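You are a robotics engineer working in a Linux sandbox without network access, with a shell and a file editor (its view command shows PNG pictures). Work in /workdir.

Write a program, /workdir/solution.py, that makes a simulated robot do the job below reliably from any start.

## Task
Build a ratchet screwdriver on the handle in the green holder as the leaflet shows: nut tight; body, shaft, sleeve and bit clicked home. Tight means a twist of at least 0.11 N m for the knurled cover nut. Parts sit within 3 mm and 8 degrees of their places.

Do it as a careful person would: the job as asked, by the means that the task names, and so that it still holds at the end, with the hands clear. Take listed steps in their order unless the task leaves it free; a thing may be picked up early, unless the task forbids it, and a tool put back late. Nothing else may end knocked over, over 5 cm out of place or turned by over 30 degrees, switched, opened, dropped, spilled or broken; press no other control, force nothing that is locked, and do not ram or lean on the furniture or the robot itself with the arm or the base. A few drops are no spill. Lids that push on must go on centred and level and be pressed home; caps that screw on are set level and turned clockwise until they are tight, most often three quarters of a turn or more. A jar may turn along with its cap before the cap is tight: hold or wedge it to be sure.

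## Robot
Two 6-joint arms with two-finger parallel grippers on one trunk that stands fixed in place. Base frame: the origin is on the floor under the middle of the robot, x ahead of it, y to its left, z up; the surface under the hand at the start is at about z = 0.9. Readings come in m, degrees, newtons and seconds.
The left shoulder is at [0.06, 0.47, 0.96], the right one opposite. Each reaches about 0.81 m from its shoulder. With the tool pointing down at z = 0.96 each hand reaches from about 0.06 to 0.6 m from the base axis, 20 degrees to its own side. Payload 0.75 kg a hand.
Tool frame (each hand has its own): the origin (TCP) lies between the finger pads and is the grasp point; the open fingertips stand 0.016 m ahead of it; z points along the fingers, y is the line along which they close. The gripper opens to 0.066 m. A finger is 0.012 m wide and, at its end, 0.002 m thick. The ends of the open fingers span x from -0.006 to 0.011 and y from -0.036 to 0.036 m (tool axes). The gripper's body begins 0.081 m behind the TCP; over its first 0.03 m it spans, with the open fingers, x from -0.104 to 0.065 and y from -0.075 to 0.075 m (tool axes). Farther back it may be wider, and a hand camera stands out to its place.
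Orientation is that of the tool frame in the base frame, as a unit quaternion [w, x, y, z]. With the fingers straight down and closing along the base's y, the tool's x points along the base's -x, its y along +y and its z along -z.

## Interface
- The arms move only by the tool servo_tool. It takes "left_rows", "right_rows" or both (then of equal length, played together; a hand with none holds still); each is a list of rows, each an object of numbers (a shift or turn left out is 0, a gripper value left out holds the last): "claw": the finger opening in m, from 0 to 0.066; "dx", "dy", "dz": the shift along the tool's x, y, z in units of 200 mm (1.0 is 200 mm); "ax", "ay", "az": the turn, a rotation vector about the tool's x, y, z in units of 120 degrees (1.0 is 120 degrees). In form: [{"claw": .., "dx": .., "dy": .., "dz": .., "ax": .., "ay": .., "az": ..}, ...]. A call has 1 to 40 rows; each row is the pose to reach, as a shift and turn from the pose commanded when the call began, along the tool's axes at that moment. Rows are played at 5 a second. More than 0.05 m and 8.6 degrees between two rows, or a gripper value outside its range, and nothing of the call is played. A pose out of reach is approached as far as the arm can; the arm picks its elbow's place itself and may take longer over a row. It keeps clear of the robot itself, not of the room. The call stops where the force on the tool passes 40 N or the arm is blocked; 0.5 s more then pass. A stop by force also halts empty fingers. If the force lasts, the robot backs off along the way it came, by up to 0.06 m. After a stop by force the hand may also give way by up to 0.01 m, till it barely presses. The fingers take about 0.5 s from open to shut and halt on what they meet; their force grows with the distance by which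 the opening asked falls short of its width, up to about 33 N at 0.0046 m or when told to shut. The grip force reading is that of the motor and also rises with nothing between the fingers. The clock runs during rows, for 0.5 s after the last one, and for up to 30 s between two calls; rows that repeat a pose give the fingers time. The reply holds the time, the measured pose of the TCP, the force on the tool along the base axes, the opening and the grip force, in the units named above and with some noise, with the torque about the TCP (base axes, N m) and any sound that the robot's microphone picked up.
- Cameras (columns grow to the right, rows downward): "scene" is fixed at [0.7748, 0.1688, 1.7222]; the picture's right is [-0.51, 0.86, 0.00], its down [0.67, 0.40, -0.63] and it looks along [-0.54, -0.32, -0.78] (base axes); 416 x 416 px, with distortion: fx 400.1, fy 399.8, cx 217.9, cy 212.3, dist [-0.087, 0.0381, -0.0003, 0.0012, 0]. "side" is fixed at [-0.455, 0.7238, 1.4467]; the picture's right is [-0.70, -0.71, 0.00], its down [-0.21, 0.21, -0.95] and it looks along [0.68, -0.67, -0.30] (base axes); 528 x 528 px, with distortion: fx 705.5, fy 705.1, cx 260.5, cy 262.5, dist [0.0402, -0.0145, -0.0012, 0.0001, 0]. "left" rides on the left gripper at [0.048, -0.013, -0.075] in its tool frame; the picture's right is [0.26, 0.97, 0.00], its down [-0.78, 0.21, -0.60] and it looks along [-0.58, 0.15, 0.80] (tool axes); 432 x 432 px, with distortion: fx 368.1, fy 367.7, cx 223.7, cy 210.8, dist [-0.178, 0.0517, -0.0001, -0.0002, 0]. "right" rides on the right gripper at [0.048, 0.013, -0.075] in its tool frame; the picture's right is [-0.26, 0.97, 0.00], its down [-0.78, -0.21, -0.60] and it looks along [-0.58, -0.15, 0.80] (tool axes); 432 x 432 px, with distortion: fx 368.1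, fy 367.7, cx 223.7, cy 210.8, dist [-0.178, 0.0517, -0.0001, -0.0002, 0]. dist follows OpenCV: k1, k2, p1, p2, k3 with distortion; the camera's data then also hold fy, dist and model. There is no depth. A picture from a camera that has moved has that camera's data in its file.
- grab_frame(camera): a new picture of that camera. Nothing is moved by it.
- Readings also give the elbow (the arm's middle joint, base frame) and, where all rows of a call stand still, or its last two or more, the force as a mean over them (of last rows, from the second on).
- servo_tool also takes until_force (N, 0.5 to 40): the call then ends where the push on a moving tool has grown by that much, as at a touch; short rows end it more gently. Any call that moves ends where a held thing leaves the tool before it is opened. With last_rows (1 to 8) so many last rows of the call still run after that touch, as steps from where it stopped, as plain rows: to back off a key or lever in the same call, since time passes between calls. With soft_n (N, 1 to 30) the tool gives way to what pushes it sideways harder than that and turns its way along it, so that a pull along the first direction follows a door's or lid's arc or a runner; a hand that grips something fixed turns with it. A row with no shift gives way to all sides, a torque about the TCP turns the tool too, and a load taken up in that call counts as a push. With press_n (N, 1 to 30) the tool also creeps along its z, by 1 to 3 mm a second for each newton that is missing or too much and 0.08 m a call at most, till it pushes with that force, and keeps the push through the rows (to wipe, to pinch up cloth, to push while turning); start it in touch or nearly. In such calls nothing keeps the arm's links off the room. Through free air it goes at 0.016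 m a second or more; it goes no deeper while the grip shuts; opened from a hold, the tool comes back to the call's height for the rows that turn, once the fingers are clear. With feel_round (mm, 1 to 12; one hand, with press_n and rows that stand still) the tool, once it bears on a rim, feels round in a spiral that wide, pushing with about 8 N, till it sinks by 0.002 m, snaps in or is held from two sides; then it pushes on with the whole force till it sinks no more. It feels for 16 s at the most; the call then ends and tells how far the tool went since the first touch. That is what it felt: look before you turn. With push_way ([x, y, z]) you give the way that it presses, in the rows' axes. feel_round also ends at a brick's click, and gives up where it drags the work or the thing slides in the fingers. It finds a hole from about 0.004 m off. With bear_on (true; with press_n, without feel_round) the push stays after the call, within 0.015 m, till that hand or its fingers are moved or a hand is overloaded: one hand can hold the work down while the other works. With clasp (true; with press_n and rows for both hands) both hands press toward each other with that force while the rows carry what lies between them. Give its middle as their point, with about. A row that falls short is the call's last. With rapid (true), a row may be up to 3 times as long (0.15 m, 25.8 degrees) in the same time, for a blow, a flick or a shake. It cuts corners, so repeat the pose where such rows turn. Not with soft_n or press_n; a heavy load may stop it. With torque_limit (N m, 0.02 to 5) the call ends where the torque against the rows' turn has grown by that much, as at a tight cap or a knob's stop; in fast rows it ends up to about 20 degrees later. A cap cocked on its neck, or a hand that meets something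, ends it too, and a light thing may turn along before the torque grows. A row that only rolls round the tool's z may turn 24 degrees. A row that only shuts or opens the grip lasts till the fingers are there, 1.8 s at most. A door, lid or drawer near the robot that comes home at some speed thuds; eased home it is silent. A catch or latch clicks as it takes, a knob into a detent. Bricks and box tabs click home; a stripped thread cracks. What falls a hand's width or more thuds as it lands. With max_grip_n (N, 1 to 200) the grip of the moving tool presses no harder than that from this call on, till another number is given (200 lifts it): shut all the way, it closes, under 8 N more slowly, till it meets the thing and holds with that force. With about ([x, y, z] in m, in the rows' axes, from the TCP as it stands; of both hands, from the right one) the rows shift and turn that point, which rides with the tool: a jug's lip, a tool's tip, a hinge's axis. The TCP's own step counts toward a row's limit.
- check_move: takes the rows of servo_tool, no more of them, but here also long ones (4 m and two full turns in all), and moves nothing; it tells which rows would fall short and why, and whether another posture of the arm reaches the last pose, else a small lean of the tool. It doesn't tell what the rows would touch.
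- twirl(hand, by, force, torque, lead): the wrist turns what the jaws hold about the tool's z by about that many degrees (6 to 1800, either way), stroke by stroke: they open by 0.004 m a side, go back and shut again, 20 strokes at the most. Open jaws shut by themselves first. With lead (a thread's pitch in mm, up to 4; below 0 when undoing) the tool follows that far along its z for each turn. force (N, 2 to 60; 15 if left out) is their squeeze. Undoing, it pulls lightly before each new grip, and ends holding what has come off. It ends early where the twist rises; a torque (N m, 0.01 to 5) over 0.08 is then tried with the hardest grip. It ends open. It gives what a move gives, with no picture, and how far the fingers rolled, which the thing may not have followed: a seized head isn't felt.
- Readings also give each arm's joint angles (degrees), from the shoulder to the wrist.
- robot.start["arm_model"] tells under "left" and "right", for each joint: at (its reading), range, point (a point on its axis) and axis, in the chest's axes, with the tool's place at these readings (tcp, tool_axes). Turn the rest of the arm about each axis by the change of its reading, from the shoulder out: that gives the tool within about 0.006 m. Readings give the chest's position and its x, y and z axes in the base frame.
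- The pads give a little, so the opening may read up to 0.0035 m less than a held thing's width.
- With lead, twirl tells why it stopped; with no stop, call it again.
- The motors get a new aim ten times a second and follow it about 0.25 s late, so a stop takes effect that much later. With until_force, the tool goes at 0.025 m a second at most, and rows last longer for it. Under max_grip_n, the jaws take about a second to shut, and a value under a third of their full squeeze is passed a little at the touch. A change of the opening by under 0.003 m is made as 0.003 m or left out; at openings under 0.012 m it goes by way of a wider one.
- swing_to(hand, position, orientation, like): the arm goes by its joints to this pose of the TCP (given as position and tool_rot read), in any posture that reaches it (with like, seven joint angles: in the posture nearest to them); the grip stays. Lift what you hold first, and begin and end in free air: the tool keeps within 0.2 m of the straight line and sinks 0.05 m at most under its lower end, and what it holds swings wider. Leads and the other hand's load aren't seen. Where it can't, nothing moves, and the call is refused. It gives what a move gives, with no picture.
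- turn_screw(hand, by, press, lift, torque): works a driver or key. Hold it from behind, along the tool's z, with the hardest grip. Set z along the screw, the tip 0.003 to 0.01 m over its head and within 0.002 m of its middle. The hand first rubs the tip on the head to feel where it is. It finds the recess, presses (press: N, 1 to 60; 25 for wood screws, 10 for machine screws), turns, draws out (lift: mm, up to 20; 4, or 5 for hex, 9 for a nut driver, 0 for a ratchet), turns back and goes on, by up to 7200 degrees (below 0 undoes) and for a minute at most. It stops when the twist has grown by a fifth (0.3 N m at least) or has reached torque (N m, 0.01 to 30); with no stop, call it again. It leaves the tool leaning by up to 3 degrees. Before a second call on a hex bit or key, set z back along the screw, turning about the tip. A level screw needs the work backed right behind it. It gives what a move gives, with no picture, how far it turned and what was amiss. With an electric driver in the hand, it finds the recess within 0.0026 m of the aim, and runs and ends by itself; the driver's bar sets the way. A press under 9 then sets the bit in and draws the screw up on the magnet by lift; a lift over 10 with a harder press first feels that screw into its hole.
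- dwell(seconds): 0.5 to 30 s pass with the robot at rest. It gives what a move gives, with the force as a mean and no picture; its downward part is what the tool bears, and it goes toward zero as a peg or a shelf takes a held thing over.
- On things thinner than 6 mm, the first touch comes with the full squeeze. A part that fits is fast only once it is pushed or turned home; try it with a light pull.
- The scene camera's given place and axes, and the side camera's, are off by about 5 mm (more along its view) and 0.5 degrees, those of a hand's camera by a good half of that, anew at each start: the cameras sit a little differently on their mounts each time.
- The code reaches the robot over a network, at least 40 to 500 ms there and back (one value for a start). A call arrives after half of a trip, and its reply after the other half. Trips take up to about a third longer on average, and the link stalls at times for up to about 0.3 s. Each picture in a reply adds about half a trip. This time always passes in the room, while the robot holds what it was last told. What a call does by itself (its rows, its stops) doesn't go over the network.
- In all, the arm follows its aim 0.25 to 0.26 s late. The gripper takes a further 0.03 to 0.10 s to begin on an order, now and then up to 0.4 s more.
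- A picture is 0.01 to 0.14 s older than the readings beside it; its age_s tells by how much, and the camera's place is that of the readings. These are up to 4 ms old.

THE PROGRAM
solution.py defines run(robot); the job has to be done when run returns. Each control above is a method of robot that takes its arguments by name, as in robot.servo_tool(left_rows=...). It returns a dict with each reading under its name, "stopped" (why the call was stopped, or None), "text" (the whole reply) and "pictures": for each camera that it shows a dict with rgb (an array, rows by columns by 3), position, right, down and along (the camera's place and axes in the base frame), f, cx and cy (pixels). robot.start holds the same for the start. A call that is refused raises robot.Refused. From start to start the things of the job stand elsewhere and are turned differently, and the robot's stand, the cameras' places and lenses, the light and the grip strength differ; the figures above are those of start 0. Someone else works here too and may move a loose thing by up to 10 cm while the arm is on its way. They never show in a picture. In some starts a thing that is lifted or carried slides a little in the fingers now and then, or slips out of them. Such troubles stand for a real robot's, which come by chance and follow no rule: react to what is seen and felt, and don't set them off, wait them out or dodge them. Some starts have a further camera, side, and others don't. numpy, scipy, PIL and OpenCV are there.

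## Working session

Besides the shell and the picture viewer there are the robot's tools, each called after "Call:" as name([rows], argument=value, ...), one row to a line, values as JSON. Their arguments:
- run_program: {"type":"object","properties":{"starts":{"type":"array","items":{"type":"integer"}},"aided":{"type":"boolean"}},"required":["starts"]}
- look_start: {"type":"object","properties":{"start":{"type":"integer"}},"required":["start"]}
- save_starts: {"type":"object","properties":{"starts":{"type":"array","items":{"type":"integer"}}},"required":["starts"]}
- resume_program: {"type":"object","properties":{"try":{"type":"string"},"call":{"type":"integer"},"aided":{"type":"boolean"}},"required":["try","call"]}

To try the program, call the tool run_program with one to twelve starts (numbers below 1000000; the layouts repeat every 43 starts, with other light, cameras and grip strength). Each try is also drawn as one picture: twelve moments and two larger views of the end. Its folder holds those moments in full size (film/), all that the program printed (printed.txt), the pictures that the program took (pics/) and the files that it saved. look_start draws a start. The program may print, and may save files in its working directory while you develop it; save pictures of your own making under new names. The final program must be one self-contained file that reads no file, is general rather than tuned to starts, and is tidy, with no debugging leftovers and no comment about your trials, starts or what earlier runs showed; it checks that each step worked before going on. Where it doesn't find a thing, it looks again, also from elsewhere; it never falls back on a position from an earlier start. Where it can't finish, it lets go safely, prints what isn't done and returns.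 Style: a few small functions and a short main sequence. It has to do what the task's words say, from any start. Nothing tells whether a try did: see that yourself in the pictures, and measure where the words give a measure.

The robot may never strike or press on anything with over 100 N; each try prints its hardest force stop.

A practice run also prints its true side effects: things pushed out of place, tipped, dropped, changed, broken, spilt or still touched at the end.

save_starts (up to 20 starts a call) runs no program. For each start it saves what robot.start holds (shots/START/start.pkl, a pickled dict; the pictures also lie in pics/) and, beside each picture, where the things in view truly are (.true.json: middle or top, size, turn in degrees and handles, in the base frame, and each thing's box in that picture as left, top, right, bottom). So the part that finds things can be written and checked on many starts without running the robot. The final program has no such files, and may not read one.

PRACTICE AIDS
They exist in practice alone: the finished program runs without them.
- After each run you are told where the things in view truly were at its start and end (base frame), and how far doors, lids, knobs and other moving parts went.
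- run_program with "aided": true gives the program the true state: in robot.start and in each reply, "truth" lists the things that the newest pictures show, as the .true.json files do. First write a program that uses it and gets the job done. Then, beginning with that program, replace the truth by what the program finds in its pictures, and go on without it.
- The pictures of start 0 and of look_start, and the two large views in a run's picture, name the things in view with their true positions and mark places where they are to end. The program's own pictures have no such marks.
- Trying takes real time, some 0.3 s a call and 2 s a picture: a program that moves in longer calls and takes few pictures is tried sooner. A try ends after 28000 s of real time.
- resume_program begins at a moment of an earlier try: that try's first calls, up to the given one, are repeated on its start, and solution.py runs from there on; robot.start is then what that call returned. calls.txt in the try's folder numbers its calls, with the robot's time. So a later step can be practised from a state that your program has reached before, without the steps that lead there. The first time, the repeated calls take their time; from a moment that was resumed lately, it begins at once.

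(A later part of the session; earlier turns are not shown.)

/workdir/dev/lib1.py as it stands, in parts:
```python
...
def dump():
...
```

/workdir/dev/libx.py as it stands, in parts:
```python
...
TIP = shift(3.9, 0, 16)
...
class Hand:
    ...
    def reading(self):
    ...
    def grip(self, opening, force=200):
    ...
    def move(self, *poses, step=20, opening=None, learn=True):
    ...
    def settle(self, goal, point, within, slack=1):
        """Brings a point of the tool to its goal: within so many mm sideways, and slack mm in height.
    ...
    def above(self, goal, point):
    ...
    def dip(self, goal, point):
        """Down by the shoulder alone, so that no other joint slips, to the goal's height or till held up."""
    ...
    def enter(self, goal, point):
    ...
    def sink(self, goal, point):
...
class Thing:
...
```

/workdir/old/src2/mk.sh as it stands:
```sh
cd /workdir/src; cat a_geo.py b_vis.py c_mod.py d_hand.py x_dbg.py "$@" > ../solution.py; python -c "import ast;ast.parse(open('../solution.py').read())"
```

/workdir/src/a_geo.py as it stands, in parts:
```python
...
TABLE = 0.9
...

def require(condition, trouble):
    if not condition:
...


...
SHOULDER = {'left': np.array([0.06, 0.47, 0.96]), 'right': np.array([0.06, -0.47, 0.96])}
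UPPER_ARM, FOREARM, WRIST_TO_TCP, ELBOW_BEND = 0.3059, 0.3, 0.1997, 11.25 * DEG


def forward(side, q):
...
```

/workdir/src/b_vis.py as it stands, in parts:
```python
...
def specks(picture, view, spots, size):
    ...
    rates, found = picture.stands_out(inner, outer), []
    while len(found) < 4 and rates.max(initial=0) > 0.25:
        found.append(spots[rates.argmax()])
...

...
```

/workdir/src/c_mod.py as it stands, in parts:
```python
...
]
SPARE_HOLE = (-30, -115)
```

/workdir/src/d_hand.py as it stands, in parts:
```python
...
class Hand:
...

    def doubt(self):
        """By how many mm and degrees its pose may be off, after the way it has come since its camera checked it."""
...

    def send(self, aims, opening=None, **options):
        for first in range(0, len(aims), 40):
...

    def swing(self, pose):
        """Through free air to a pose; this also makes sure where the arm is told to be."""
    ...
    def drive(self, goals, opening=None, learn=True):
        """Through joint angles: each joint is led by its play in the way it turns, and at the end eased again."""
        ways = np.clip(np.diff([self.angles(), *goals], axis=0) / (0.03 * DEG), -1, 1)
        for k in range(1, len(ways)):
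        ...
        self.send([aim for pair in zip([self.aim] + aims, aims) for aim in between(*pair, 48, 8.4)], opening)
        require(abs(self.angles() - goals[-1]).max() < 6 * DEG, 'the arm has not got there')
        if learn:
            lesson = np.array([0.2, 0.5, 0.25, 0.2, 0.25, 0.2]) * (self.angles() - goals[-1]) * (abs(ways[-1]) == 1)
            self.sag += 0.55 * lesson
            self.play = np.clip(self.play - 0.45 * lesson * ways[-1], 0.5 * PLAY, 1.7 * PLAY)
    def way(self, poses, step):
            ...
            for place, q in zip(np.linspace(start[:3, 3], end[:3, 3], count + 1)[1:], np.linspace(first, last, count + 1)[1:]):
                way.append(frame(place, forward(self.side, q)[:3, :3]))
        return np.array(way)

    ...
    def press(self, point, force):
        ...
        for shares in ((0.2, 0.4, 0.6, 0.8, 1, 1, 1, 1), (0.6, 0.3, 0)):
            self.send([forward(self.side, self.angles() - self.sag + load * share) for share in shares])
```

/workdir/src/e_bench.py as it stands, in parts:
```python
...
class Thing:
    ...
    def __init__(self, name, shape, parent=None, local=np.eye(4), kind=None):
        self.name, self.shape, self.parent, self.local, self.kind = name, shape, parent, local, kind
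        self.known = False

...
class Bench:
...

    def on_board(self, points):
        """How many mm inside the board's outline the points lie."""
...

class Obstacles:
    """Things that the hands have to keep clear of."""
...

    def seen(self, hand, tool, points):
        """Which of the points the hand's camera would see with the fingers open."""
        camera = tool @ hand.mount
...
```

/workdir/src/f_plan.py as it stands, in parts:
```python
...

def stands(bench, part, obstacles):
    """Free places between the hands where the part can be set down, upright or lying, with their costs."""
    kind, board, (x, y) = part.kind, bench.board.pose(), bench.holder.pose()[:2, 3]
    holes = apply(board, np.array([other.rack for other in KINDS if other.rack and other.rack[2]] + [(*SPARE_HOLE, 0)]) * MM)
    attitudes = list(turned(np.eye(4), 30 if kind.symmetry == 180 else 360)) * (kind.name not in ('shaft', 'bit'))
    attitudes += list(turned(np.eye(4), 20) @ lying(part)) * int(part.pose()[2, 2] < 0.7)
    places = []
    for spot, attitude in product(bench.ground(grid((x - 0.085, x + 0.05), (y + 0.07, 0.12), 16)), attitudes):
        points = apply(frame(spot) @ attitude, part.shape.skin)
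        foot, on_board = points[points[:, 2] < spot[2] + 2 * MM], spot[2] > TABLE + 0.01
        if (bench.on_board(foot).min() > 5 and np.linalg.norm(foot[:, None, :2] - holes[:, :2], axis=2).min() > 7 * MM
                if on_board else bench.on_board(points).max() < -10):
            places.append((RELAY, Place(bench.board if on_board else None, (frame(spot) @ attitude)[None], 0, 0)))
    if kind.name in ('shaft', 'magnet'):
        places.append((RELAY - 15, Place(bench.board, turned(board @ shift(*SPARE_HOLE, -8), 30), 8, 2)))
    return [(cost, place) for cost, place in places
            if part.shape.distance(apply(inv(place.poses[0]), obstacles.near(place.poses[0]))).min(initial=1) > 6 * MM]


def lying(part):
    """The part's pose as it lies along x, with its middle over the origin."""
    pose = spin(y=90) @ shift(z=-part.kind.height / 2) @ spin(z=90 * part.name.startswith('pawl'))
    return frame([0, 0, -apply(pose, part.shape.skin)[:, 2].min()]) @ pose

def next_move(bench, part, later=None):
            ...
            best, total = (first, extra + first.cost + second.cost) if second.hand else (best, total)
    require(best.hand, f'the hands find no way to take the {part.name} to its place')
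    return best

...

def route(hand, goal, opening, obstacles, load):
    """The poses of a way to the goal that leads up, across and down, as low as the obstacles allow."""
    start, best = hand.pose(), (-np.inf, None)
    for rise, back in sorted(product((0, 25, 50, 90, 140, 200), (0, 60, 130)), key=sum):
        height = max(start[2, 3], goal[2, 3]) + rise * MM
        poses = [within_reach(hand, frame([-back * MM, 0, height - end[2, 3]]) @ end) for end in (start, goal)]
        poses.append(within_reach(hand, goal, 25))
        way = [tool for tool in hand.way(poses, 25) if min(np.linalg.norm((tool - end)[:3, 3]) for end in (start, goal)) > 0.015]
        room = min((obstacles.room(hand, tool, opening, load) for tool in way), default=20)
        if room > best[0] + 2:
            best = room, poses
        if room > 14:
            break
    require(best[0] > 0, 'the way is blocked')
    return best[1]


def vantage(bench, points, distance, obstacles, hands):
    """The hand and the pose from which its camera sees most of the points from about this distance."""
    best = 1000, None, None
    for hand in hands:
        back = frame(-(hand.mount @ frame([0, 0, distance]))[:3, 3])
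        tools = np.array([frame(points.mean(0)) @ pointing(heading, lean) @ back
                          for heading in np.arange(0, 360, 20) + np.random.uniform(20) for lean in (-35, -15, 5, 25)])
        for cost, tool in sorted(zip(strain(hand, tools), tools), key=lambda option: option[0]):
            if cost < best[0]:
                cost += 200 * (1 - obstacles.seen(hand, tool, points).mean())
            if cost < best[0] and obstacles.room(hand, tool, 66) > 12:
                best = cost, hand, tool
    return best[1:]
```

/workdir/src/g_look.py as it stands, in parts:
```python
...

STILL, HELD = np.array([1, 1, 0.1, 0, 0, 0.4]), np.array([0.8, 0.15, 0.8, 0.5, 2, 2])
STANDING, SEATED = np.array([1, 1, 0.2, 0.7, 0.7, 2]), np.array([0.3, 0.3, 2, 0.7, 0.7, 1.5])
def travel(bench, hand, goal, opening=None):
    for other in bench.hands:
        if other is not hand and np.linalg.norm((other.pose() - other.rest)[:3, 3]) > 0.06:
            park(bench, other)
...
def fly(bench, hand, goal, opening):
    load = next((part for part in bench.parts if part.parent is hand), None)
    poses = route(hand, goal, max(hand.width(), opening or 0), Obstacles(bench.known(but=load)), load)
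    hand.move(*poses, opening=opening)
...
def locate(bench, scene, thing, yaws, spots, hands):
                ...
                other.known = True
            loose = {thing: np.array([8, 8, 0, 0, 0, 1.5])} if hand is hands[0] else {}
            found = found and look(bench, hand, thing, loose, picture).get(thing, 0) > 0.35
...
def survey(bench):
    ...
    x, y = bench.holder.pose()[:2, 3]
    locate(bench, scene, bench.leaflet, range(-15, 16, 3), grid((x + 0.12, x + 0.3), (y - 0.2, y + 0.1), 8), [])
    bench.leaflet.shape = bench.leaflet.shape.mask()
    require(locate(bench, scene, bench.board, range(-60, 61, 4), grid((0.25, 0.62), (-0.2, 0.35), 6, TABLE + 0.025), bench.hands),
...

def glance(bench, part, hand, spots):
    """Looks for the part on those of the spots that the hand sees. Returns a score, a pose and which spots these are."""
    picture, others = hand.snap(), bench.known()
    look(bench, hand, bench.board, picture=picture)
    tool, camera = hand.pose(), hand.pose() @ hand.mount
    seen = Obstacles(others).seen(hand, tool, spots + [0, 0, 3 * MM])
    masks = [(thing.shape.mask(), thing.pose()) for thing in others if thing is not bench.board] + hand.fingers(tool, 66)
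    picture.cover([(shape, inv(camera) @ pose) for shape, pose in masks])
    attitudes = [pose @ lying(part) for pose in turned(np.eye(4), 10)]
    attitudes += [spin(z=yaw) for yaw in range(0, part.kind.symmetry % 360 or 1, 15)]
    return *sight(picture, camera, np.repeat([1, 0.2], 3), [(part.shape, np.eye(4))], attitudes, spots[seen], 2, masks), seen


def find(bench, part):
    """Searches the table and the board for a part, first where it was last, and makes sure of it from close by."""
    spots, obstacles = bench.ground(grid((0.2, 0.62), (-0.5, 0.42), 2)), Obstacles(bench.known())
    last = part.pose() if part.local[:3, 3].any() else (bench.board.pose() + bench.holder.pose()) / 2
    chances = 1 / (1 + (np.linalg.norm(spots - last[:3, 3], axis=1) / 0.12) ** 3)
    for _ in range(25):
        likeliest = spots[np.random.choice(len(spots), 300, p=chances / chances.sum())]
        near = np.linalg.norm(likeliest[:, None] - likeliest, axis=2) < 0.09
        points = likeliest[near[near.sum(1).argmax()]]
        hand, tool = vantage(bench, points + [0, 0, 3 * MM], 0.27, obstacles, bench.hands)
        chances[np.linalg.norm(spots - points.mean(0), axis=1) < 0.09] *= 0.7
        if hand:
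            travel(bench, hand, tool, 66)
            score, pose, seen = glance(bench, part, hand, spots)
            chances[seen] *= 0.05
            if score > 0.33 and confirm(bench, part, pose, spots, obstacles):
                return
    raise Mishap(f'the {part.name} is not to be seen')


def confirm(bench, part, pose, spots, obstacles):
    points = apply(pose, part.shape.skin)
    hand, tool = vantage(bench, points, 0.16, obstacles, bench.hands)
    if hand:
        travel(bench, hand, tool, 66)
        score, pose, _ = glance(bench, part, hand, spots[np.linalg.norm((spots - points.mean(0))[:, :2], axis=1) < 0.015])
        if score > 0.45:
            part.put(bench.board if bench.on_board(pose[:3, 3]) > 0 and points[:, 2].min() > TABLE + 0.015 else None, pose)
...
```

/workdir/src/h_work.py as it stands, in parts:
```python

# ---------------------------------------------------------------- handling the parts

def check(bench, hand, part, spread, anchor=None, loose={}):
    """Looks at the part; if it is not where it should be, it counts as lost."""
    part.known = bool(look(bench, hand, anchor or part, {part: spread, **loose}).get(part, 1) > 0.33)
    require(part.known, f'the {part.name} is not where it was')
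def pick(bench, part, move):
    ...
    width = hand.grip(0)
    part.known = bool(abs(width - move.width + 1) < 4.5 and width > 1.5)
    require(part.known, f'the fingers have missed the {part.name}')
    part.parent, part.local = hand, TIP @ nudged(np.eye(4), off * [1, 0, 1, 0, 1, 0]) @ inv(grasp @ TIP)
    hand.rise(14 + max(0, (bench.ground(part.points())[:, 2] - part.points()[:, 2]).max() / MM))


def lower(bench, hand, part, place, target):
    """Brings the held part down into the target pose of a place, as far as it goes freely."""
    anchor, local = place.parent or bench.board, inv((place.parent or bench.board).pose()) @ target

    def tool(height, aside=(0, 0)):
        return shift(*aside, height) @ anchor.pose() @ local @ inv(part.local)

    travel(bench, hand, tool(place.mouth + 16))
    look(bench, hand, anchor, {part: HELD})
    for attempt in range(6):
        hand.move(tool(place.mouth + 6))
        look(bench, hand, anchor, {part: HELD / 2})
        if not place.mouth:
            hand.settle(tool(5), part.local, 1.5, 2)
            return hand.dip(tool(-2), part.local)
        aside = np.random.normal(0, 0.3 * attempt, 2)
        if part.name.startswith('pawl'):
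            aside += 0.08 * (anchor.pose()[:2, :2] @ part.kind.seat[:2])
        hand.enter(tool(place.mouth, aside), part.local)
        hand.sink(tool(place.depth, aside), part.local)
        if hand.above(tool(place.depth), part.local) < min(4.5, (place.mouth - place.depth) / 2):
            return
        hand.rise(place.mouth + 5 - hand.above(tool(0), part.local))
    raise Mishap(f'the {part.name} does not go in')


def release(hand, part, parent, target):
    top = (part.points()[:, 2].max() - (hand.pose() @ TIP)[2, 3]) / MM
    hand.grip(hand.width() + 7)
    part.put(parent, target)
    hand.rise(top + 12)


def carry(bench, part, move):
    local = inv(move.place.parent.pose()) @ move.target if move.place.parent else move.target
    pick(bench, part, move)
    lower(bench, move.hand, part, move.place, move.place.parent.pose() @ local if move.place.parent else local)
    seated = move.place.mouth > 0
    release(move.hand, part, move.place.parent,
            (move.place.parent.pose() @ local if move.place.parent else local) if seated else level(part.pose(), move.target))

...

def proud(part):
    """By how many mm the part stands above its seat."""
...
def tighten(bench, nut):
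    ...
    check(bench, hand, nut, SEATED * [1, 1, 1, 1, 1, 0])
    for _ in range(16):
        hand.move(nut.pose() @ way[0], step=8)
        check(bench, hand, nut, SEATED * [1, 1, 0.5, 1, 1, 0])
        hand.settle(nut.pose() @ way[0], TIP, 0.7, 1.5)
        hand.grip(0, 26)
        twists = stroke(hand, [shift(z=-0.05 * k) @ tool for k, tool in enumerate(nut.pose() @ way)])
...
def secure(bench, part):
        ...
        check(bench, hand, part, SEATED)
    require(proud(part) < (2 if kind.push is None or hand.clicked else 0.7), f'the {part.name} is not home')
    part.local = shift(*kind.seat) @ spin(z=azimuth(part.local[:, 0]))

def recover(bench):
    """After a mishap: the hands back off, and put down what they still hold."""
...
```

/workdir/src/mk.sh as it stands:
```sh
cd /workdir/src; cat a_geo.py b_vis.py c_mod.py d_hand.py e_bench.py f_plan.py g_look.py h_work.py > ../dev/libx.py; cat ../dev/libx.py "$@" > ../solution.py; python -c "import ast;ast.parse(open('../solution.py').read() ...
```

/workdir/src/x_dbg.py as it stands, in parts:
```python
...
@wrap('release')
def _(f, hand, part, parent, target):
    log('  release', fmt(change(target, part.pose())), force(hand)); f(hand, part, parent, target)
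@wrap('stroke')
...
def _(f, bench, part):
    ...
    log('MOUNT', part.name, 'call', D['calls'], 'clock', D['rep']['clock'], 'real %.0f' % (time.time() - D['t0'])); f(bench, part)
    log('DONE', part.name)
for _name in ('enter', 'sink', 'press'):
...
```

```bash
cd /workdir/src; cat > ../dev/ed.py <<'E'
import os
os.chdir('/workdir/src')
def sub(f,a,b,n=1):
    s=open(f).read(); assert s.count(a)>=1,(f,a); open(f,'w').write(s.replace(a,b) if n==0 else s.replace(a,b,n))
def cut(f,a,b,new):
    s=open(f).read(); i=s.index(a); j=s.index(b,i+1) if b else len(s); open(f,'w').write(s[:i]+new+s[j:])
E
PYTHONPATH=../dev python - <<'E'
from ed import *
sub('b_vis.py','len(found) < 4 and rates.max(initial=0) > 0.25','len(found) < 5 and rates.max(initial=0) > 0.15')
sub('a_geo.py','''11.25 * DEG
''','''11.25 * DEG
RANGES = np.array([[-170, -100, 15, -170, 0, -166], [170, 66, 173, 170, 122, 166]]) * DEG
''')
sub('c_mod.py','''SPARE_HOLE = (-30, -115)''','''SPARE_HOLE = (-30, -115)
HOLES = np.array([kind.rack[:2] for kind in KINDS if kind.rack and kind.rack[2]] + [SPARE_HOLE])''')
cut('d_hand.py','    def send(','    def swing(','''    def send(self, aims, opening=None, lag=30, **options):
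        """Plays poses as rows; the arm has to end within lag mm of them."""
        for first in range(0, len(aims), 40):
            rows = []
            for aim in aims[first:first + 40]:
                amounts = change(np.eye(4), inv(self.aim) @ aim) / np.repeat([0.2, 120 * DEG], 3)
                rows.append(dict(zip(('dx', 'dy', 'dz', 'ax', 'ay', 'az'), map(float, amounts))))
                if opening is not None:
                    rows[-1]['claw'] = float(min(opening, 66) * MM)
            self.reply = self.robot.servo_tool(**{f'{self.side}_rows': rows}, **options)
            self.clicked |= 'snap' in self.reply['text']
            held = forward(self.side, self.angles() - self.sag)
            trouble = self.reply['stopped'] or np.linalg.norm(held[:3, 3] - aim[:3, 3]) > lag * MM and 'the arm is held back'
            self.aim = held if trouble else aim
            require(not trouble, trouble)

''')
sub('d_hand.py','''        require(abs(self.angles() - goals[-1]).max() < 6 * DEG, 'the arm has not got there')
''','')
sub('d_hand.py','''        ways = np.clip(np.diff''','''        ways = np.clip(np.diff''')
sub('d_hand.py','''self.angles() - self.sag + load * share) for share in shares])''','''self.angles() - self.sag + load * share) for share in shares], lag=150)''')
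sub('d_hand.py','''                way.append(frame(place, forward(self.side, q)[:3, :3]))
''','''                way.append(forward(self.side, np.clip(joints(self.side, frame(place, forward(self.side, q)[:3, :3])), *RANGES)))
''')
sub('d_hand.py','''            lesson = np.array([0.2, 0.5, 0.25, 0.2, 0.25, 0.2]) * (self.angles() - goals[-1]) * (abs(ways[-1]) == 1)
''','''            miss = np.clip(self.angles() - goals[-1], -1.5 * DEG, 1.5 * DEG)
            lesson = np.array([0.2, 0.5, 0.25, 0.2, 0.25, 0.2]) * miss * (abs(ways[-1]) == 1)
''')
sub('d_hand.py','''    def doubt(self):''','''    def resting(self):
        return np.linalg.norm((self.pose() - self.rest)[:3, 3]) < 0.06

    def doubt(self):''')
cut('e_bench.py','    def on_board(','class Obstacles','''    def load(self, hand):
        return next((part for part in self.parts if part.parent is hand), None)

    def on_board(self, points):
        """How many mm inside the board's outline the points lie."""
        return (np.array([62, 140]) - abs(apply(inv(self.board.pose()), points)[..., :2]) / MM).min(-1)

    def off_holes(self, points):
        """How many mm from the nearest of the board's holes the points lie."""
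        return np.linalg.norm(apply(inv(self.board.pose()), points)[:, None, :2] / MM - HOLES, axis=2).min(1)

    def ground(self, points):
        """The spots under these points: on the board, on the holder's foot or on the table."""
        on_foot = (abs(apply(inv(self.holder.pose()), points)[:, :2]) < [37.5 * MM, 49.5 * MM]).all(1)
        return np.c_[points[:, :2], np.where(self.on_board(points) > 0, self.board.pose()[2, 3], TABLE + 7.8 * MM * on_foot)]


''')
sub('e_bench.py','''    def seen(self, hand, tool, points):
        """Which of the points the hand's camera would see with the fingers open."""''','''    def seen(self, hand, tool, points, opening=66):
        """Which of the points the hand's camera would see."""''')
sub('e_bench.py','hand.fingers(tool, 66)','hand.fingers(tool, opening)')
cut('f_plan.py','def stands(','def lying(','''def stands(bench, part, obstacles):
    """Free places between the hands where the part can be set down, upright or lying, with their costs."""
    kind, (x, y), held = part.kind, bench.holder.pose()[:2, 3], isinstance(part.parent, Hand)
    attitudes = list(turned(np.eye(4), 30 if kind.symmetry == 180 or held else 360)) * (kind.name not in ('shaft', 'bit'))
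    attitudes += list(turned(np.eye(4), 20) @ lying(part, part.local[:3, 1] if held else None)) * int(part.pose()[2, 2] < 0.7 or not attitudes and held)
    places = []
    for spot, attitude in product(bench.ground(grid((x - 0.085, x + 0.05), (y + 0.07, 0.12), 16)), attitudes):
        points = apply(frame(spot) @ attitude, part.shape.skin)
        foot, on_board = points[points[:, 2] < spot[2] + 2 * MM], spot[2] > TABLE + 0.01
        if min(bench.on_board(foot).min(), bench.off_holes(foot).min() - 2) > 5 if on_board else bench.on_board(points).max() < -10:
            places.append((RELAY, Place(bench.board if on_board else None, (frame(spot) @ attitude)[None], 0, 0)))
    if kind.name in ('shaft', 'magnet'):
        places.append((RELAY - 15, Place(bench.board, turned(bench.board.pose() @ shift(*SPARE_HOLE, -8), 30), 8, 2)))
    return [(cost, place) for cost, place in places
            if part.shape.distance(apply(inv(place.poses[0]), obstacles.near(place.poses[0]))).min(initial=1) > 6 * MM]


''')
sub('f_plan.py','lying(part, part.local[:3, 1] if held else None)','lying(part)')
sub('f_plan.py','''    pose = spin(y=90) @ shift(z=-part.kind.height / 2) @ spin(z=90 * part.name.startswith('pawl'))
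''','''    roll = 90 - azimuth(part.local[1]) if isinstance(part.parent, Hand) else 90 * part.name.startswith('pawl')
    pose = spin(y=90) @ shift(z=-part.kind.height / 2) @ spin(z=roll)
''')
cut('f_plan.py','def route(',None,'''def route(hand, goal, opening, obstacles, load):
    """The poses of a way to the goal that leads up, across and down, as low as the obstacles allow."""
    start, best = hand.pose(), (-np.inf, None)
    for rise, back in sorted(product((0, 25, 50, 90, 140, 200), (0, 60, 130)), key=sum):
        height = max(start[2, 3], goal[2, 3]) + rise * MM
        poses = [within_reach(hand, frame([-back * MM, 0, height - end[2, 3]]) @ end) for end in (start, goal)]
        poses.append(within_reach(hand, goal, 25))
        way = hand.way(poses, 25)
        room = min((obstacles.room(hand, tool, opening, load) for tool in way
                    if min(np.linalg.norm((tool - end)[:3, 3]) for end in (start, goal)) > 0.015), default=20)
        if room > best[0] + 2 and abs(np.diff(joints(hand.side, way), axis=0)).max() < 30 * DEG:
            best = room, poses
        if best[0] > 14:
            break
    require(best[0] > 0, 'the way is blocked')
    return best[1]


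def vantage(bench, points, distance, obstacles):
    """The hand and the pose from which its camera sees most of the points, from above and from about this distance."""
    best = 1000, None, None
    for hand in bench.hands:
        back = frame(-(hand.mount @ frame([0, 0, distance]))[:3, 3])
        tools = np.array([frame(points.mean(0)) @ pointing(heading, lean) @ back
                          for heading in np.arange(0, 360, 20) + np.random.uniform(20) for lean in (-35, -20, -5, 10)])
        for cost, tool in sorted(zip(strain(hand, tools), tools), key=lambda option: option[0]):
            if cost < best[0]:
                cost += 200 * (1 - obstacles.seen(hand, tool, points).mean())
            if cost < best[0] and obstacles.room(hand, tool, 66) > 100 * distance:
                best = cost, hand, tool
    return best[1:]


def peephole(hand, tool, load, mouth, obstacles):
    """The nearest pose to this one from which the camera sees, past the fingers, what is round the mouth of a seat."""
    points = obstacles.points[np.linalg.norm(obstacles.points - mouth[:3, 3], axis=1) < 0.025]
    offsets = sorted(product(range(-36, 37, 12), range(-36, 37, 12), (0, -12, -24)), key=np.linalg.norm)
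    for pose in (shift(*offset) @ tool for offset in offsets):
        if obstacles.seen(hand, pose, points, hand.width()).mean() > 0.2 and obstacles.room(hand, pose, hand.width(), load) > 7:
            return pose
    return tool
''')
sub('g_look.py',"if other is not hand and np.linalg.norm((other.pose() - other.rest)[:3, 3]) > 0.06:","if other is not hand and not other.resting():")
sub('g_look.py',"    load = next((part for part in bench.parts if part.parent is hand), None)\n","    load = bench.load(hand)\n")
sub('g_look.py',"""    locate(bench, scene, bench.leaflet, range(-15, 16, 3), grid((x + 0.12, x + 0.3), (y - 0.2, y + 0.1), 8), [])
""","""    if locate(bench, scene, bench.leaflet, range(-15, 16, 3), grid((x + 0.12, x + 0.3), (y - 0.2, y + 0.1), 8), []):
        look(bench, bench.right, bench.holder, {bench.leaflet: ROUGH})
""")
sub('g_look.py',"np.array([8, 8, 0, 0, 0, 1.5])} if","ROUGH} if")
sub('g_look.py',"STILL, HELD = ","ROUGH = np.array([8, 8, 0, 0, 0, 1.5])\nSTILL, HELD = ")
cut('g_look.py','def glance(',None,'''def glance(bench, part, hand, spots):
    """Looks for the part on those of the spots that the hand sees. Returns a score, a pose and which spots these are."""
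    picture, others = hand.snap(), bench.known()
    look(bench, hand, bench.board, picture=picture)
    tool, camera, best = hand.pose(), hand.pose() @ hand.mount, (0, None)
    seen = Obstacles(others).seen(hand, tool, spots + [0, 0, 3 * MM])
    masks = [(thing.shape.mask(), thing.pose()) for thing in others if thing is not bench.board] + hand.fingers(tool, 66)
    picture.cover([(shape, inv(camera) @ pose) for shape, pose in masks])
    attitudes = [pose @ lying(part) for pose in turned(np.eye(4), 10)]
    attitudes += [spin(z=yaw) for yaw in range(0, part.kind.symmetry % 360 or 1, 15)]
    size = max(part.kind.height, part.kind.width)
    for speck in specks(picture, inv(camera), spots[seen & (bench.off_holes(spots) > 6)], size):
        near = spots[np.linalg.norm(spots - speck, axis=1) < (0.6 * size + 3) * MM]
        score, pose = sight(picture, camera, np.repeat([1, 0.2], 3), [(part.shape, np.eye(4))], attitudes, near, 2, masks)
        if score > 0.3:
            score += 0.5 * distinctness(picture, apply(inv(camera) @ pose, part.shape.skin))
            best = max(best, (score, pose), key=lambda result: result[0])
    return *best, seen


def approach(bench, points, distance):
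    """Takes a camera to where it sees the points. Returns its hand, if there is a way."""
    hand, tool = vantage(bench, points, distance, Obstacles(bench.known()))
    with suppress(Mishap):
        require(hand, 'there is no view')
        route(hand, tool, 66, Obstacles(bench.known()), None)
        travel(bench, hand, tool, 66)
        return hand


def still_there(bench, part):
    """Whether a second look, from elsewhere, shows the part about where it should be."""
    hand = approach(bench, part.points(), 0.16)
    part.known = True
    part.known = bool(hand and look(bench, hand, part.root(), {part: np.array([1, 1, 2, 3, 3, 4])}).get(part, 0) > 0.5)
    return part.known


def confirm(bench, part, pose, spots):
    """Whether the part, which seems to lie loose in this pose, shows there from close by."""
    points = apply(pose, part.shape.skin)
    if hand := approach(bench, points, 0.16):
        score, pose, _ = glance(bench, part, hand, spots[np.linalg.norm((spots - points.mean(0))[:, :2], axis=1) < 0.025])
        if score > 0.75:
            part.put(bench.board if bench.on_board(points.mean(0)) > 0 else None, pose)
            part.known = True
    return part.known


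def find(bench, part):
    """Searches the table and the board for a part, beginning where it was last."""
    if part.parent and still_there(bench, part):
        return
    x = bench.holder.pose()[0, 3]
    spots = bench.ground(grid((x - 0.135, x + 0.21), (-0.5, 0.42), 2))
    last = part.pose() if part.local[:3, 3].any() else (bench.board.pose() + bench.holder.pose()) / 2
    chances = 1 / (1 + (np.linalg.norm((spots - last[:3, 3])[:, :2], axis=1) / 0.12) ** 3)
    for _ in range(25):
        likeliest = spots[np.random.choice(len(spots), 300, p=chances / chances.sum())]
        near = np.linalg.norm(likeliest[:, None] - likeliest, axis=2) < 0.09
        points = likeliest[near[near.sum(1).argmax()]]
        chances[np.linalg.norm(spots - points.mean(0), axis=1) < 0.09] *= 0.7
        if hand := approach(bench, points + [0, 0, 3 * MM], 0.27):
            score, pose, seen = glance(bench, part, hand, spots)
            chances[seen] *= 0.05
            if score > 0.65 and confirm(bench, part, pose, spots):
                return
    raise Mishap(f'the {part.name} is not to be seen')
''')
E
grep -n "def lying" -A6 f_plan.py
```

```text
91:def lying(part):
92-    """The part's pose as it lies along x, with its middle over the origin."""
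93-    roll = 90 - azimuth(part.local[1]) if isinstance(part.parent, Hand) else 90 * part.name.startswith('pawl')
94-    pose = spin(y=90) @ shift(z=-part.kind.height / 2) @ spin(z=roll)
95-    return frame([0, 0, -apply(pose, part.shape.skin)[:, 2].min()]) @ pose
96-
97-
```

```bash
cd /workdir/src; PYTHONPATH=../dev python - <<'E'
from ed import *
sub('f_plan.py','90 - azimuth(part.local[1]) if','-azimuth(part.local[2]) if')
sub('f_plan.py','''    attitudes += list(turned(np.eye(4), 20) @ lying(part)) * int(part.pose()[2, 2] < 0.7 or not attitudes and held)
''','''    if not attitudes or part.pose()[2, 2] < 0.7:
        attitudes += list(turned(np.eye(4), 20) @ lying(part))
''')
sub('f_plan.py',"(kind.name not in ('shaft', 'bit'))","(kind.name not in ('shaft', 'bit'))")
sub('g_look.py','''    with suppress(Mishap):
        require(hand, 'there is no view')
        route(hand, tool, 66, Obstacles(bench.known()), None)
        travel(bench, hand, tool, 66)
        return hand
''','''    if hand:
        travel(bench, hand, tool, 66)
    return hand
''')
cut('h_work.py','def lower(','def proud(','''def lower(bench, hand, part, place, target):
    """Brings the held part down into the target pose of a place, as far as it goes freely."""
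    anchor, local = place.parent or bench.board, inv((place.parent or bench.board).pose()) @ target

    def tool(height, aside=(0, 0), twist=0):
        return shift(*aside, height) @ anchor.pose() @ local @ spin(z=twist) @ inv(part.local)

    for attempt, twist in enumerate((0, 0, 6, -6, 12, -12, 18, -18, 24, -24, 30)):
        view = tool(place.mouth + 16)
        if anchor.kind:
            view = peephole(hand, view, part, shift(z=place.mouth) @ target, Obstacles(bench.known(but=part)))
        travel(bench, hand, view)
        look(bench, hand, anchor, {part: HELD})
        travel(bench, hand, tool(place.mouth + 6, twist=twist))
        look(bench, hand, anchor, {part: HELD / 2})
        require(hand.width() > 1.5, f'the {part.name} has slipped out')
        if not place.mouth:
            hand.settle(tool(5), part.local, 1.5, 2)
            return hand.dip(tool(-2), part.local)
        aside = np.random.normal(0, min(0.3 * attempt, 0.6), 2)
        if part.name.startswith('pawl'):
            aside += 0.08 * (anchor.pose()[:2, :2] @ part.kind.seat[:2])
        hand.enter(tool(place.mouth, aside, twist), part.local)
        hand.sink(tool(place.depth, aside, twist), part.local)
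        if hand.above(tool(place.depth), part.local) < min(4.5, (place.mouth - place.depth) / 2):
            return
        hand.rise(place.mouth + 5 - hand.above(tool(0), part.local))
    raise Mishap(f'the {part.name} does not go in')


def release(hand, part, parent, target):
    top = (part.points()[:, 2].max() - (hand.pose() @ TIP)[2, 3]) / MM
    hand.grip(hand.width() + 7)
    part.put(parent, target)
    hand.rise(top + 12)


def put(bench, part, move):
    """Sets the held part down as the move says."""
    parent = move.place.parent
    goal = Thing('goal', None)
    goal.put(parent, move.target)
    lower(bench, move.hand, part, move.place, move.target)
    release(move.hand, part, parent, goal.pose() if move.place.mouth else level(part.pose(), goal.pose()))


def carry(bench, part, move):
    goal, lay = Thing('goal', None), part.pose()[2, 2] < 0.7
    goal.put(move.place.parent, move.target)
    pick(bench, part, move)
    put(bench, part, move._replace(target=goal.pose()))


def level(pose, target):
    """The target, moved sideways to under the pose."""
    return frame((pose - target)[:3, 3] * [1, 1, 0]) @ target


''')
E
```

```text
(no output)
```

```bash
cd /workdir/src; PYTHONPATH=../dev python - <<'E'
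from ed import *
cut('h_work.py','def lower(','def proud(','''def lower(bench, hand, part, place, goal):
    """Brings the held part down to its goal at a place, as far as it goes freely."""
    anchor = place.parent or bench.board

    def tool(height, aside=(0, 0), twist=0):
        return shift(*aside, height) @ goal.pose() @ spin(z=twist) @ inv(part.local)

    for attempt, twist in enumerate((0, 0, 6, -6, 12, -12, 18, -18, 24, -24, 30)):
        view = tool(place.mouth + 16)
        if anchor.kind:
            view = peephole(hand, view, part, shift(z=place.mouth) @ goal.pose(), Obstacles(bench.known(but=part)))
        travel(bench, hand, view)
        look(bench, hand, anchor, {part: HELD})
        hand.move(tool(place.mouth + 6, twist=twist))
        look(bench, hand, anchor, {part: HELD / 2})
        require(hand.width() > 1.5, f'the {part.name} has slipped out')
        if not place.mouth:
            hand.settle(tool(5), part.local, 1.5, 2)
            return hand.dip(tool(-2), part.local)
        aside = np.random.normal(0, min(0.3 * attempt, 0.6), 2)
        if part.name.startswith('pawl'):
            aside += 0.08 * (anchor.pose()[:2, :2] @ part.kind.seat[:2])
        hand.enter(tool(place.mouth, aside, twist), part.local)
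        hand.sink(tool(place.depth, aside, twist), part.local)
        if hand.above(tool(place.depth), part.local) < min(4.5, (place.mouth - place.depth) / 2):
            return
        hand.rise(place.mouth + 5 - hand.above(tool(0), part.local))
    raise Mishap(f'the {part.name} does not go in')


def release(hand, part, place, goal):
    top = (part.points()[:, 2].max() - (hand.pose() @ TIP)[2, 3]) / MM
    hand.grip(hand.width() + 7)
    part.put(place.parent, frame((part.pose() - goal.pose())[:3, 3] * [1, 1, 0] * (not place.mouth)) @ goal.pose())
    hand.rise(top + 12)


def carry(bench, part, move):
    goal = Thing('goal', None)
    goal.put(move.place.parent, move.target)
    if part.parent is not move.hand:
        pick(bench, part, move)
    lower(bench, move.hand, part, move.place, goal)
    release(move.hand, part, move.place, goal)


''')
sub('f_plan.py','(0, -12, -24)), key','(0,)), key')
sub('f_plan.py',"offsets = sorted(product(range(-36, 37, 12), range(-36, 37, 12), (0,)), key=np.linalg.norm)","offsets = sorted(product(range(-48, 49, 8), repeat=2), key=np.linalg.norm)")
sub('x_dbg.py',"""def _(f, hand, part, parent, target):
    log('  release', fmt(change(target, part.pose())), force(hand)); f(hand, part, parent, target)""","""def _(f, hand, part, place, goal):
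    log('  release', fmt(change(goal.pose(), part.pose())), force(hand)); f(hand, part, place, goal)
@wrap('peephole')
def _(f, hand, tool, *a):
    r = f(hand, tool, *a)
    if abs(r - tool).max() > 1e-6: log('   peep', fmt(change(tool, r)[:2]))
    return r""")
E
sh mk.sh x_dbg.py; cd ../dev; grep -E "look (68|11[0-9]|6[0-9]|7[0-9]) .* (sleeve|gear):" ../runs/031_start4/log.txt | cut -c1-150 | tail -12; cat > yw.py <<'E'
from rt import *
def setup(run,st,n):
    S={e[0]:e for e in pickle.load(open(f'/workdir/runs/{run}/shots.pkl','rb'))}
    b=load(run,st); _,side,data,old,mnt,w=S[n]; h=b.right if side=='right' else b.left
    h.angles=lambda:joints(side,old); h.offsets=np.zeros(6); h.checked=h.angles()+.2; h.width=lambda:w
    return b,h,Picture(data)
if __name__=='__main__':
  for run,st,name,ns in (('031_start7','bit','sleeve',(113,114,115,116)),('031_start7','collar','gear',(68,)),('031_start7','bush','body',(24,))):
    for n in ns:
        b,h,pic=setup(run,st,n); part=[p for p in b.parts if p.name==name][0]; b.parts[-1].known=False
        look(b,h,part,{part:SEATED},pic); h.checked=h.angles(); start_=part.local; out=[]
        for yaw in range(-30,30,5) if name!='body' else range(-90,90,15):
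            part.local=start_@spin(z=yaw); m=look(b,h,part,{part:SEATED*[.3,.3,.1,.3,.3,2]},pic)
            out.append('%.0f:%.3f'%(azimuth(part.pose()[:,0]),m[part]))
        print(name,n,*out)
E
python yw.py
```

```text
   look 69 l d0.9 [0.0 -0.2 -0.3 0.0 0.0 -0.0] 0.72  gear:0.69 [0.1 0.1 0.0 -0.1 -0.1 0.0] T [0.404, 0.115] y-81 t0 z0.916
   look 70 l d0.7 [-0.1 -0.1 0.0 -0.0 0.0 0.0] 0.70  gear:0.69 [0.1 0.0 -0.0 -0.0 0.0 0.0] T [0.404, 0.115] y-81 t0 z0.916
   look 71 l d2.3 [-0.7 0.2 1.3 -0.2 -0.2 -0.0] 0.78 board:0.96 gear:0.74 [-0.1 0.1 -0.3 -0.1 -0.3 0.1] T [0.305, 0.011] y-90 t0 z0.917
   look 72 l d0.6 [-0.4 -0.0 -0.1 -0.1 -0.0 -0.0] 0.75 board:0.92 gear:0.75 [0.0 0.0 -0.0 -0.0 -0.0 0.0] T [0.304, 0.011] y-90 t1 z0.905
   look 73 r d4.0 [3.0 0.7 0.7 0.2 -0.1 -0.1] 0.68  gear:0.61 [-0.1 0.1 0.0 -0.0 -0.1 0.0] T [0.304, 0.013] y-90 t0 z0.9
   look 74 r d0.8 [-0.3 -0.2 -0.3 -0.2 0.1 -0.0] 0.71  gear:0.66 [0.1 0.1 0.0 -0.0 0.0 -0.0] T [0.304, 0.013] y-90 t0 z0.9
   look 75 r d0.7 [-0.1 -0.3 0.2 -0.1 0.1 -0.0] 0.67  gear:0.64 [0.0 0.2 0.0 0.0 0.0 0.0] T [0.304, 0.013] y-90 t0 z0.9
   look 76 r d4.0 [-2.5 0.3 -1.8 0.3 0.0 0.0] 0.59 body:0.62 gear:0.65 [0.2 -0.1 -0.1 0.2 -0.3 0.1] T [0.37, -0.219] y-89 t0 z1.051
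   look 77 r d0.6 [-0.0 0.1 0.1 -0.0 -0.0 -0.0] 0.61 body:0.64 gear:0.63 [0.1 -0.0 0.0 0.0 0.2 -0.0] T [0.373, -0.221] y-90 t0 z1.044
   look 78 r d0.6 [-0.0 -0.1 0.0 -0.0 -0.0 -0.0] 0.60  gear:0.53 [-0.1 0.0 0.5 -0.2 -0.0 -0.1] T [0.373, -0.22] y-90 t0 z1.022
   look 118 r d4.0 [-0.2 2.3 -0.1 -0.0 -0.3 -0.2] 0.70  sleeve:0.61 [-0.0 0.1 -0.0 -0.2 0.4 0.0] T [0.363, -0.004] y-81 t0 z0.925
   look 119 r d0.8 [-0.6 -0.9 0.9 -0.2 0.2 -0.0] 0.67  sleeve:0.59 [-0.1 -0.2 -0.0 -0.0 -0.1 -0.0] T [0.363, -0.004] y-81 t0 z0.925
sleeve 113 -31:0.739 -26:0.737 -20:0.737 -15:0.743 -11:0.747 -6:0.759 -2:0.755 3:0.745 7:0.744 12:0.739 17:0.742 23:0.743
sleeve 114 -31:0.813 -25:0.798 -20:0.797 -15:0.805 -10:0.809 -6:0.826 -2:0.819 2:0.805 6:0.800 11:0.789 17:0.807 23:0.805
sleeve 115 -31:0.789 -25:0.782 -20:0.792 -15:0.790 -10:0.804 -6:0.817 -2:0.806 2:0.807 6:0.789 11:0.789 17:0.788 23:0.798
sleeve 116 -30:0.765 -25:0.762 -20:0.763 -15:0.797 -11:0.792 -7:0.794 -3:0.791 1:0.763 6:0.770 11:0.764 17:0.792 24:0.772
gear 68 -30:0.588 -24:0.600 -19:0.599 -14:0.582 -9:0.608 -5:0.633 -0:0.630 4:0.622 8:0.619 13:0.602 18:0.606 24:0.591
body 24 -89:0.493 -77:0.481 -63:0.492 -41:0.522 -28:0.526 -11:0.548 -0:0.619 15:0.550 31:0.538 47:0.527 59:0.516 74:0.503
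```

```bash
cd /workdir/src; PYTHONPATH=../dev python - <<'E'
from ed import *
sub('g_look.py','''def glance(''','''def find_turn(bench, hand, part):
    """Finds out how an upright part with flats or slots is turned."""
    picture, local, results = hand.snap(), part.local, []
    for angle in range(0, part.kind.symmetry if part.kind.symmetry in (60, 180) else 1, 10):
        part.local = local @ spin(z=angle)
        results.append((look(bench, hand, part, {part: SEATED}, picture).get(part, 0), part.local))
    part.local = max(results, key=lambda result: result[0])[1]


def glance(''')
sub('g_look.py','''            part.known = True
    return part.known


def find(''','''            part.known = True
            if pose[2, 2] > 0.7:
                find_turn(bench, hand, part)
    return part.known


def find(''')
sub('h_work.py','''    goal = Thing('goal', None)
''','''    goal, lay = Thing('goal', None), part.pose()[2, 2] < 0.7
''')
sub('h_work.py','''    release(move.hand, part, move.place, goal)
''','''    release(move.hand, part, move.place, goal)
    if lay and goal.pose()[2, 2] > 0.7 and part.name in ('body', 'gear', 'sleeve'):
        find_turn(bench, move.hand, part)
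''')
sub('h_work.py','''    part.known = bool(abs(width - move.width + 1) < 4.5 and width > 1.5)
    require(part.known, f'the fingers have missed the {part.name}')
    part.parent, part.local = hand, TIP @ nudged(np.eye(4), off * [1, 0, 1, 0, 1, 0]) @ inv(grasp @ TIP)
    hand.rise(14 + max(0, (bench.ground(part.points())[:, 2] - part.points()[:, 2]).max() / MM))
''','''    part.known = bool(abs(width - move.width + 1) < 4.5 and width > 1.5)
    require(part.known, f'the fingers have missed the {part.name}')
    sunk = part.kind.mouth if part.parent is bench.host(part) else (bench.ground(part.points()) - part.points()).max() / MM
    part.parent, part.local = hand, TIP @ nudged(np.eye(4), off * [1, 0, 1, 0, 1, 0]) @ inv(grasp @ TIP)
    hand.rise(14 + sunk)
''')
sub('h_work.py','for _ in range(16):\n        hand.move(nut','for count in range(16):\n        hand.move(nut')
sub('h_work.py','hand.grip(0, 26)','hand.grip(0, 26 if count < 12 else 200)')
sub('h_work.py',"    require(proud(part) < (2 if kind.push is None or hand.clicked else 0.7), f'the {part.name} is not home')",
"    require(proud(part) < (2 if kind.push is None or hand.clicked else 0.5), f'the {part.name} is not home')")
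cut('h_work.py','def recover(',None,'''def put_down(bench, hand, part):
    """Sets the held part down wherever that is easiest; it will have to be looked for."""
    obstacles, best = Obstacles(bench.known(but=part)), Move(1000, *[None] * 5)
    ways = Grasps(inv(part.local)[None], np.array([hand.width()]), np.zeros(1))
    for _, place in stands(bench, part, obstacles):
        if not place.mouth and (move := easiest(hand, ways, place, obstacles, best.cost)).hand:
            best = move
    require(best.hand, f'there is no room to put the {part.name} down')
    carry(bench, part, best)
    part.known = False


def write_off(bench, part):
    """Notes that the part has left the fingers: it may have dropped into its seat or its rack."""
    pose, part.known = part.pose(), False
    part.put(None, pose)
    for parent, place in ((bench.host(part), part.kind.seat), (bench.board, part.kind.rack)):
        if place and np.linalg.norm((parent.pose() @ shift(*place) - pose)[:2, 3]) < 8 * MM:
            part.parent, part.local = parent, shift(*place) @ spin(z=azimuth((inv(parent.pose()) @ pose)[:, 0]))


def recover(bench):
    """After a mishap the hands let go of what is not theirs, back off, and put down what they still hold."""
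    for hand in bench.hands:
        part = bench.load(hand)
        if not hand.resting():
            with suppress(Mishap):
                if not part:
                    hand.grip(hand.width() + 6)
                hand.move(within_reach(hand, shift(z=35) @ hand.pose()), step=6, learn=False)
            hand.swing(hand.reading())
        if part and hand.width() < 1.5:
            write_off(bench, part)
        elif part:
            put_down(bench, hand, part)


def persist(bench, job, *arguments):
    """Does a job; after a mishap it goes on from what has come of that."""
    for attempt in range(ATTEMPTS):
        try:
            if attempt:
                recover(bench)
            return job(bench, *arguments)
        except (Mishap, bench.robot.Refused) as mishap:
            print(trouble := str(mishap))
    raise Mishap(trouble)


def mount(bench, part):
    """Gets the part from wherever it is to its seat. One that has twice not gone home is lifted off and set on anew."""
    if not part.known:
        find(bench, part)
    for _ in range(3):
        if part.parent is not bench.host(part) or part.misfits == 2 and proud(part) > 1:
            part.misfits = 0
            carry(bench, part, next_move(bench, part))
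    require(part.parent is bench.host(part), f'the {part.name} has not got to its seat')
    part.misfits += 1
    secure(bench, part)


def fetch_early(bench, part):
    """Finds the loose part, and moves it now if the finished screwdriver would be in the way of taking it."""
    if not part.known:
        find(bench, part)
    later = bench.finished(but=part)
    with suppress(NoWay):
        if next_move(later, part).cost < 120:
            return
    with suppress(NoWay):
        if not (move := next_move(bench, part, later)).place.mouth:
            carry(bench, part, move)


def withdraw(bench):
    for hand in bench.hands:
        if not hand.resting():
            park(bench, hand)


def run(robot):
    bench = Bench(robot)
    left = list(bench.parts)
    try:
        persist(bench, survey)
        with suppress(Mishap):
            persist(bench, fetch_early, left[-1])
        while left:
            bench.right.clicked = False
            persist(bench, mount, left[0])
            left.pop(0)
    except Mishap:
        print('Not done:', ', '.join(part.name for part in left))
        with suppress(Mishap):
            persist(bench, recover)
    with suppress(Mishap):
        persist(bench, withdraw)
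''')
sub('h_work.py','''handling the parts
''','''handling the parts

ATTEMPTS = 6

''')
sub('e_bench.py','self.known = False','self.known, self.misfits = False, 0')
sub('a_geo.py','''def require(''','''class NoWay(Mishap):
    """A move for which there is no plan."""


def require(''')
sub('f_plan.py','''    require(best.hand, f'the hands find no way to take the {part.name} to its place')
''','''    if not best.hand:
        raise NoWay(f'the hands find no way to take the {part.name} to its place')
''')
sub('x_dbg.py',"log('DONE', part.name)","log('DONE', part.name, 'yaw %.0f' % azimuth(part.pose()[:, 0]), 'T', tru(part.name))")
E
cat > x_res.py <<'E'


def run(robot):
    bench = resumed(Counted(robot), PATH)
    try:
        for part in bench.parts[[p.name for p in bench.parts].index(FIRST):]:
            bench.right.clicked = False
            persist(bench, mount, part)
        persist(bench, withdraw)
    except Exception: log(traceback.format_exc())
    pickle.dump(D.get('shots'), open('shots.pkl', 'wb'))
E
cat > res.sh <<'E'
cd /workdir/src; echo "PATH, FIRST = '/workdir/runs/$1/state_$(echo $2 | tr -d ' ').pkl', '$2'" > x_arg.py; sh mk.sh x_dbg.py x_res.py x_arg.py $3; grep "MOUNT $2" ../runs/$1/log.txt | head -1
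E
sh res.sh 031_start7 bit
```

```text
MOUNT bit call 677 clock 1549.2 real 781
```

Call:
resume_program(try="031_start7", call=677, aided=true)

```text
start 7: the program ran to its end; ended at 1644 s after 44 calls; force stops 0; side effects: none; picture: runs/032_start7/film.png
truly, at the start (base frame, m): small bronze bush middle [0.431, 0.185, 0.931], turned -94.0 degrees; steel pawl middle [0.428, 0.141, 0.929], turned -94.0 degrees; steel pawl middle [0.425, 0.096, 0.929], turned -94.0 degrees; ratchet gear middle [0.486, 0.111, 0.932], turned -94.0 degrees; fluted selector collar middle [0.479, 0.014, 0.932], turned -94.0 degrees; rod magnet middle [0.421, 0.051, 0.928], turned -94.0 degrees; ratchet body middle [0.49, 0.171, 0.927], turned -94.0 degrees; knurled cover nut middle [0.475, -0.044, 0.934], turned -94.0 degrees; screwdriver shaft middle [0.482, 0.061, 0.95], turned -94.0 degrees; bit holder sleeve middle [0.418, 0.006, 0.94], turned -94.0 degrees; new cross-head bit middle [0.322, -0.066, 0.903], turned 0.0 degrees; bare screwdriver handle middle [0.423, -0.22, 0.962], turned -90.0 degrees; beige parts board middle [0.453, 0.074, 0.912], turned -94.0 degrees; screwdriver leaflet middle [0.636, -0.298, 1.033], turned -90.0 degrees
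truly, at the end (base frame, m): small bronze bush middle [0.423, -0.22, 1.025], turned -150.0 degrees; steel pawl middle [0.423, -0.21, 1.033], turned 90.0 degrees; steel pawl middle [0.423, -0.23, 1.033], turned 91.0 degrees; ratchet gear middle [0.423, -0.22, 1.038], turned -91.0 degrees; fluted selector collar middle [0.423, -0.22, 1.026], turned -91.0 degrees; rod magnet middle [0.423, -0.22, 1.113], turned -124.0 degrees; ratchet body middle [0.423, -0.22, 1.017], turned -90.0 degrees; knurled cover nut middle [0.423, -0.22, 1.042], turned -122.0 degrees; screwdriver shaft middle [0.423, -0.22, 1.078], turned -91.0 degrees; bit holder sleeve middle [0.423, -0.22, 1.118], turned -97.0 degrees; new cross-head bit middle [0.423, -0.22, 1.134], turned -151.0 degrees; deep nineteen millimetre socket middle [0.424, -0.631, 0.938], turned -99.0 degrees; bare screwdriver handle middle [0.423, -0.22, 0.962], turned -90.0 degrees; short twelve millimetre socket middle [0.363, -0.689, 0.919], turned -96.0 degrees; deep twenty-four millimetre socket middle [0.499, -0.631, 0.938], turned -79.0 degrees; short twenty-two millimetre socket middle [0.435, -0.688, 0.919], turned -98.0 degrees
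```

```bash
cd /workdir/runs/032_start7; cut -c1-190 log.txt; python ../../dev/mont.py ../../v/a.png 3 0.55 120bit.jpg 121bit.jpg 122bit.jpg 123bit.jpg 124bit.jpg 125bit.jpg
```

```text
MOUNT bit call 677 clock 1549.2 real 568
 plan bit right cost 39 lean 10 -80 w8 to sleeve [0.423, -0.222, 1.12] [54, 23, 87, 7, 63, -38] [8, 23, 76, 76, 108, 76] 0s
   look 117 r d4.0 [-0.9 1.9 -1.4 0.2 -0.5 0.2] 0.83  bit:0.84 [0.0 -0.1 0.0 0.1 0.1 0.5] T [0.322, -0.066] y0 t90 z0.9
   look 118 r d0.8 [0.1 0.5 0.3 0.0 -0.0 0.0] 0.77  bit:0.80 [-0.0 -0.2 -0.0 0.0 0.0 -0.2] T [0.322, -0.066] y0 t90 z0.9
   look 119 r d0.6 [0.3 -0.2 -0.1 0.0 -0.0 -0.0] 0.69  bit:0.72 [-0.2 0.2 0.0 0.0 0.0 -0.0] T [0.322, -0.066] y0 t90 z0.9
  picked F[-2.3, -3.3, -2.7] w5.8
   peep [-8.0 -40.0]
   look 120 r d4.0 [-1.5 -4.4 -0.2 0.4 -0.3 0.8] 0.79 sleeve:0.78 bit:0.73 [0.2 0.1 0.2 1.1 -0.2 -0.1] T [0.414, -0.265] y-150 t1 z1.15
   look 121 r d1.2 [-0.1 0.0 0.1 0.1 0.0 0.0] 0.82 sleeve:-1.00 bit:0.73 [0.1 -0.0 -0.0 0.0 -0.0 -0.0] T [0.424, -0.219] y-152 t1 z1.137
     enter [0.2 0.1 -1.5 -0.4 0.2 0.2] F[-2.6, -0.3, -1.5] w5.8 5
     sink [-0.6 0.0 -1.1 0.3 -0.2 -0.0] F[0.1, -0.1, 2.0] w5.8 4
  release [-0.6 0.0 7.4 0.3 -0.2 -0.0] F[0.1, -0.1, 2.0] w5.8
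   look 122 r d0.7 [-0.1 0.1 0.2 0.1 0.0 -0.0] 0.84  bit:-1.00 [0.0 0.0 0.0 0.0 0.0 0.0] T [0.422, -0.22] y-152 t0 z1.127
   look 123 r d4.0 [0.8 1.4 3.5 0.9 -0.3 -0.4] 0.71  bit:0.47 [0.1 0.0 2.7 0.4 0.3 -0.2] T [0.422, -0.22] y-152 t0 z1.127
   look 124 r d0.9 [-0.2 0.1 -0.2 0.1 0.1 -0.0] 0.77  bit:0.50 [-0.0 0.0 0.3 0.1 0.0 -0.1] T [0.422, -0.22] y-152 t0 z1.127
     < 715  heard: snap
     press 12 F[-2.1, -1.6, -0.3] w5.3 2
   look 125 r d1.0 [0.1 0.1 0.2 0.0 -0.1 0.0] 0.77  bit:0.56 [0.0 0.0 1.7 -0.5 -0.1 -0.7] T [0.423, -0.22] y-151 t0 z1.121
DONE bit yaw 117 T [0.423, -0.22] y-151 t0 z1.121
```

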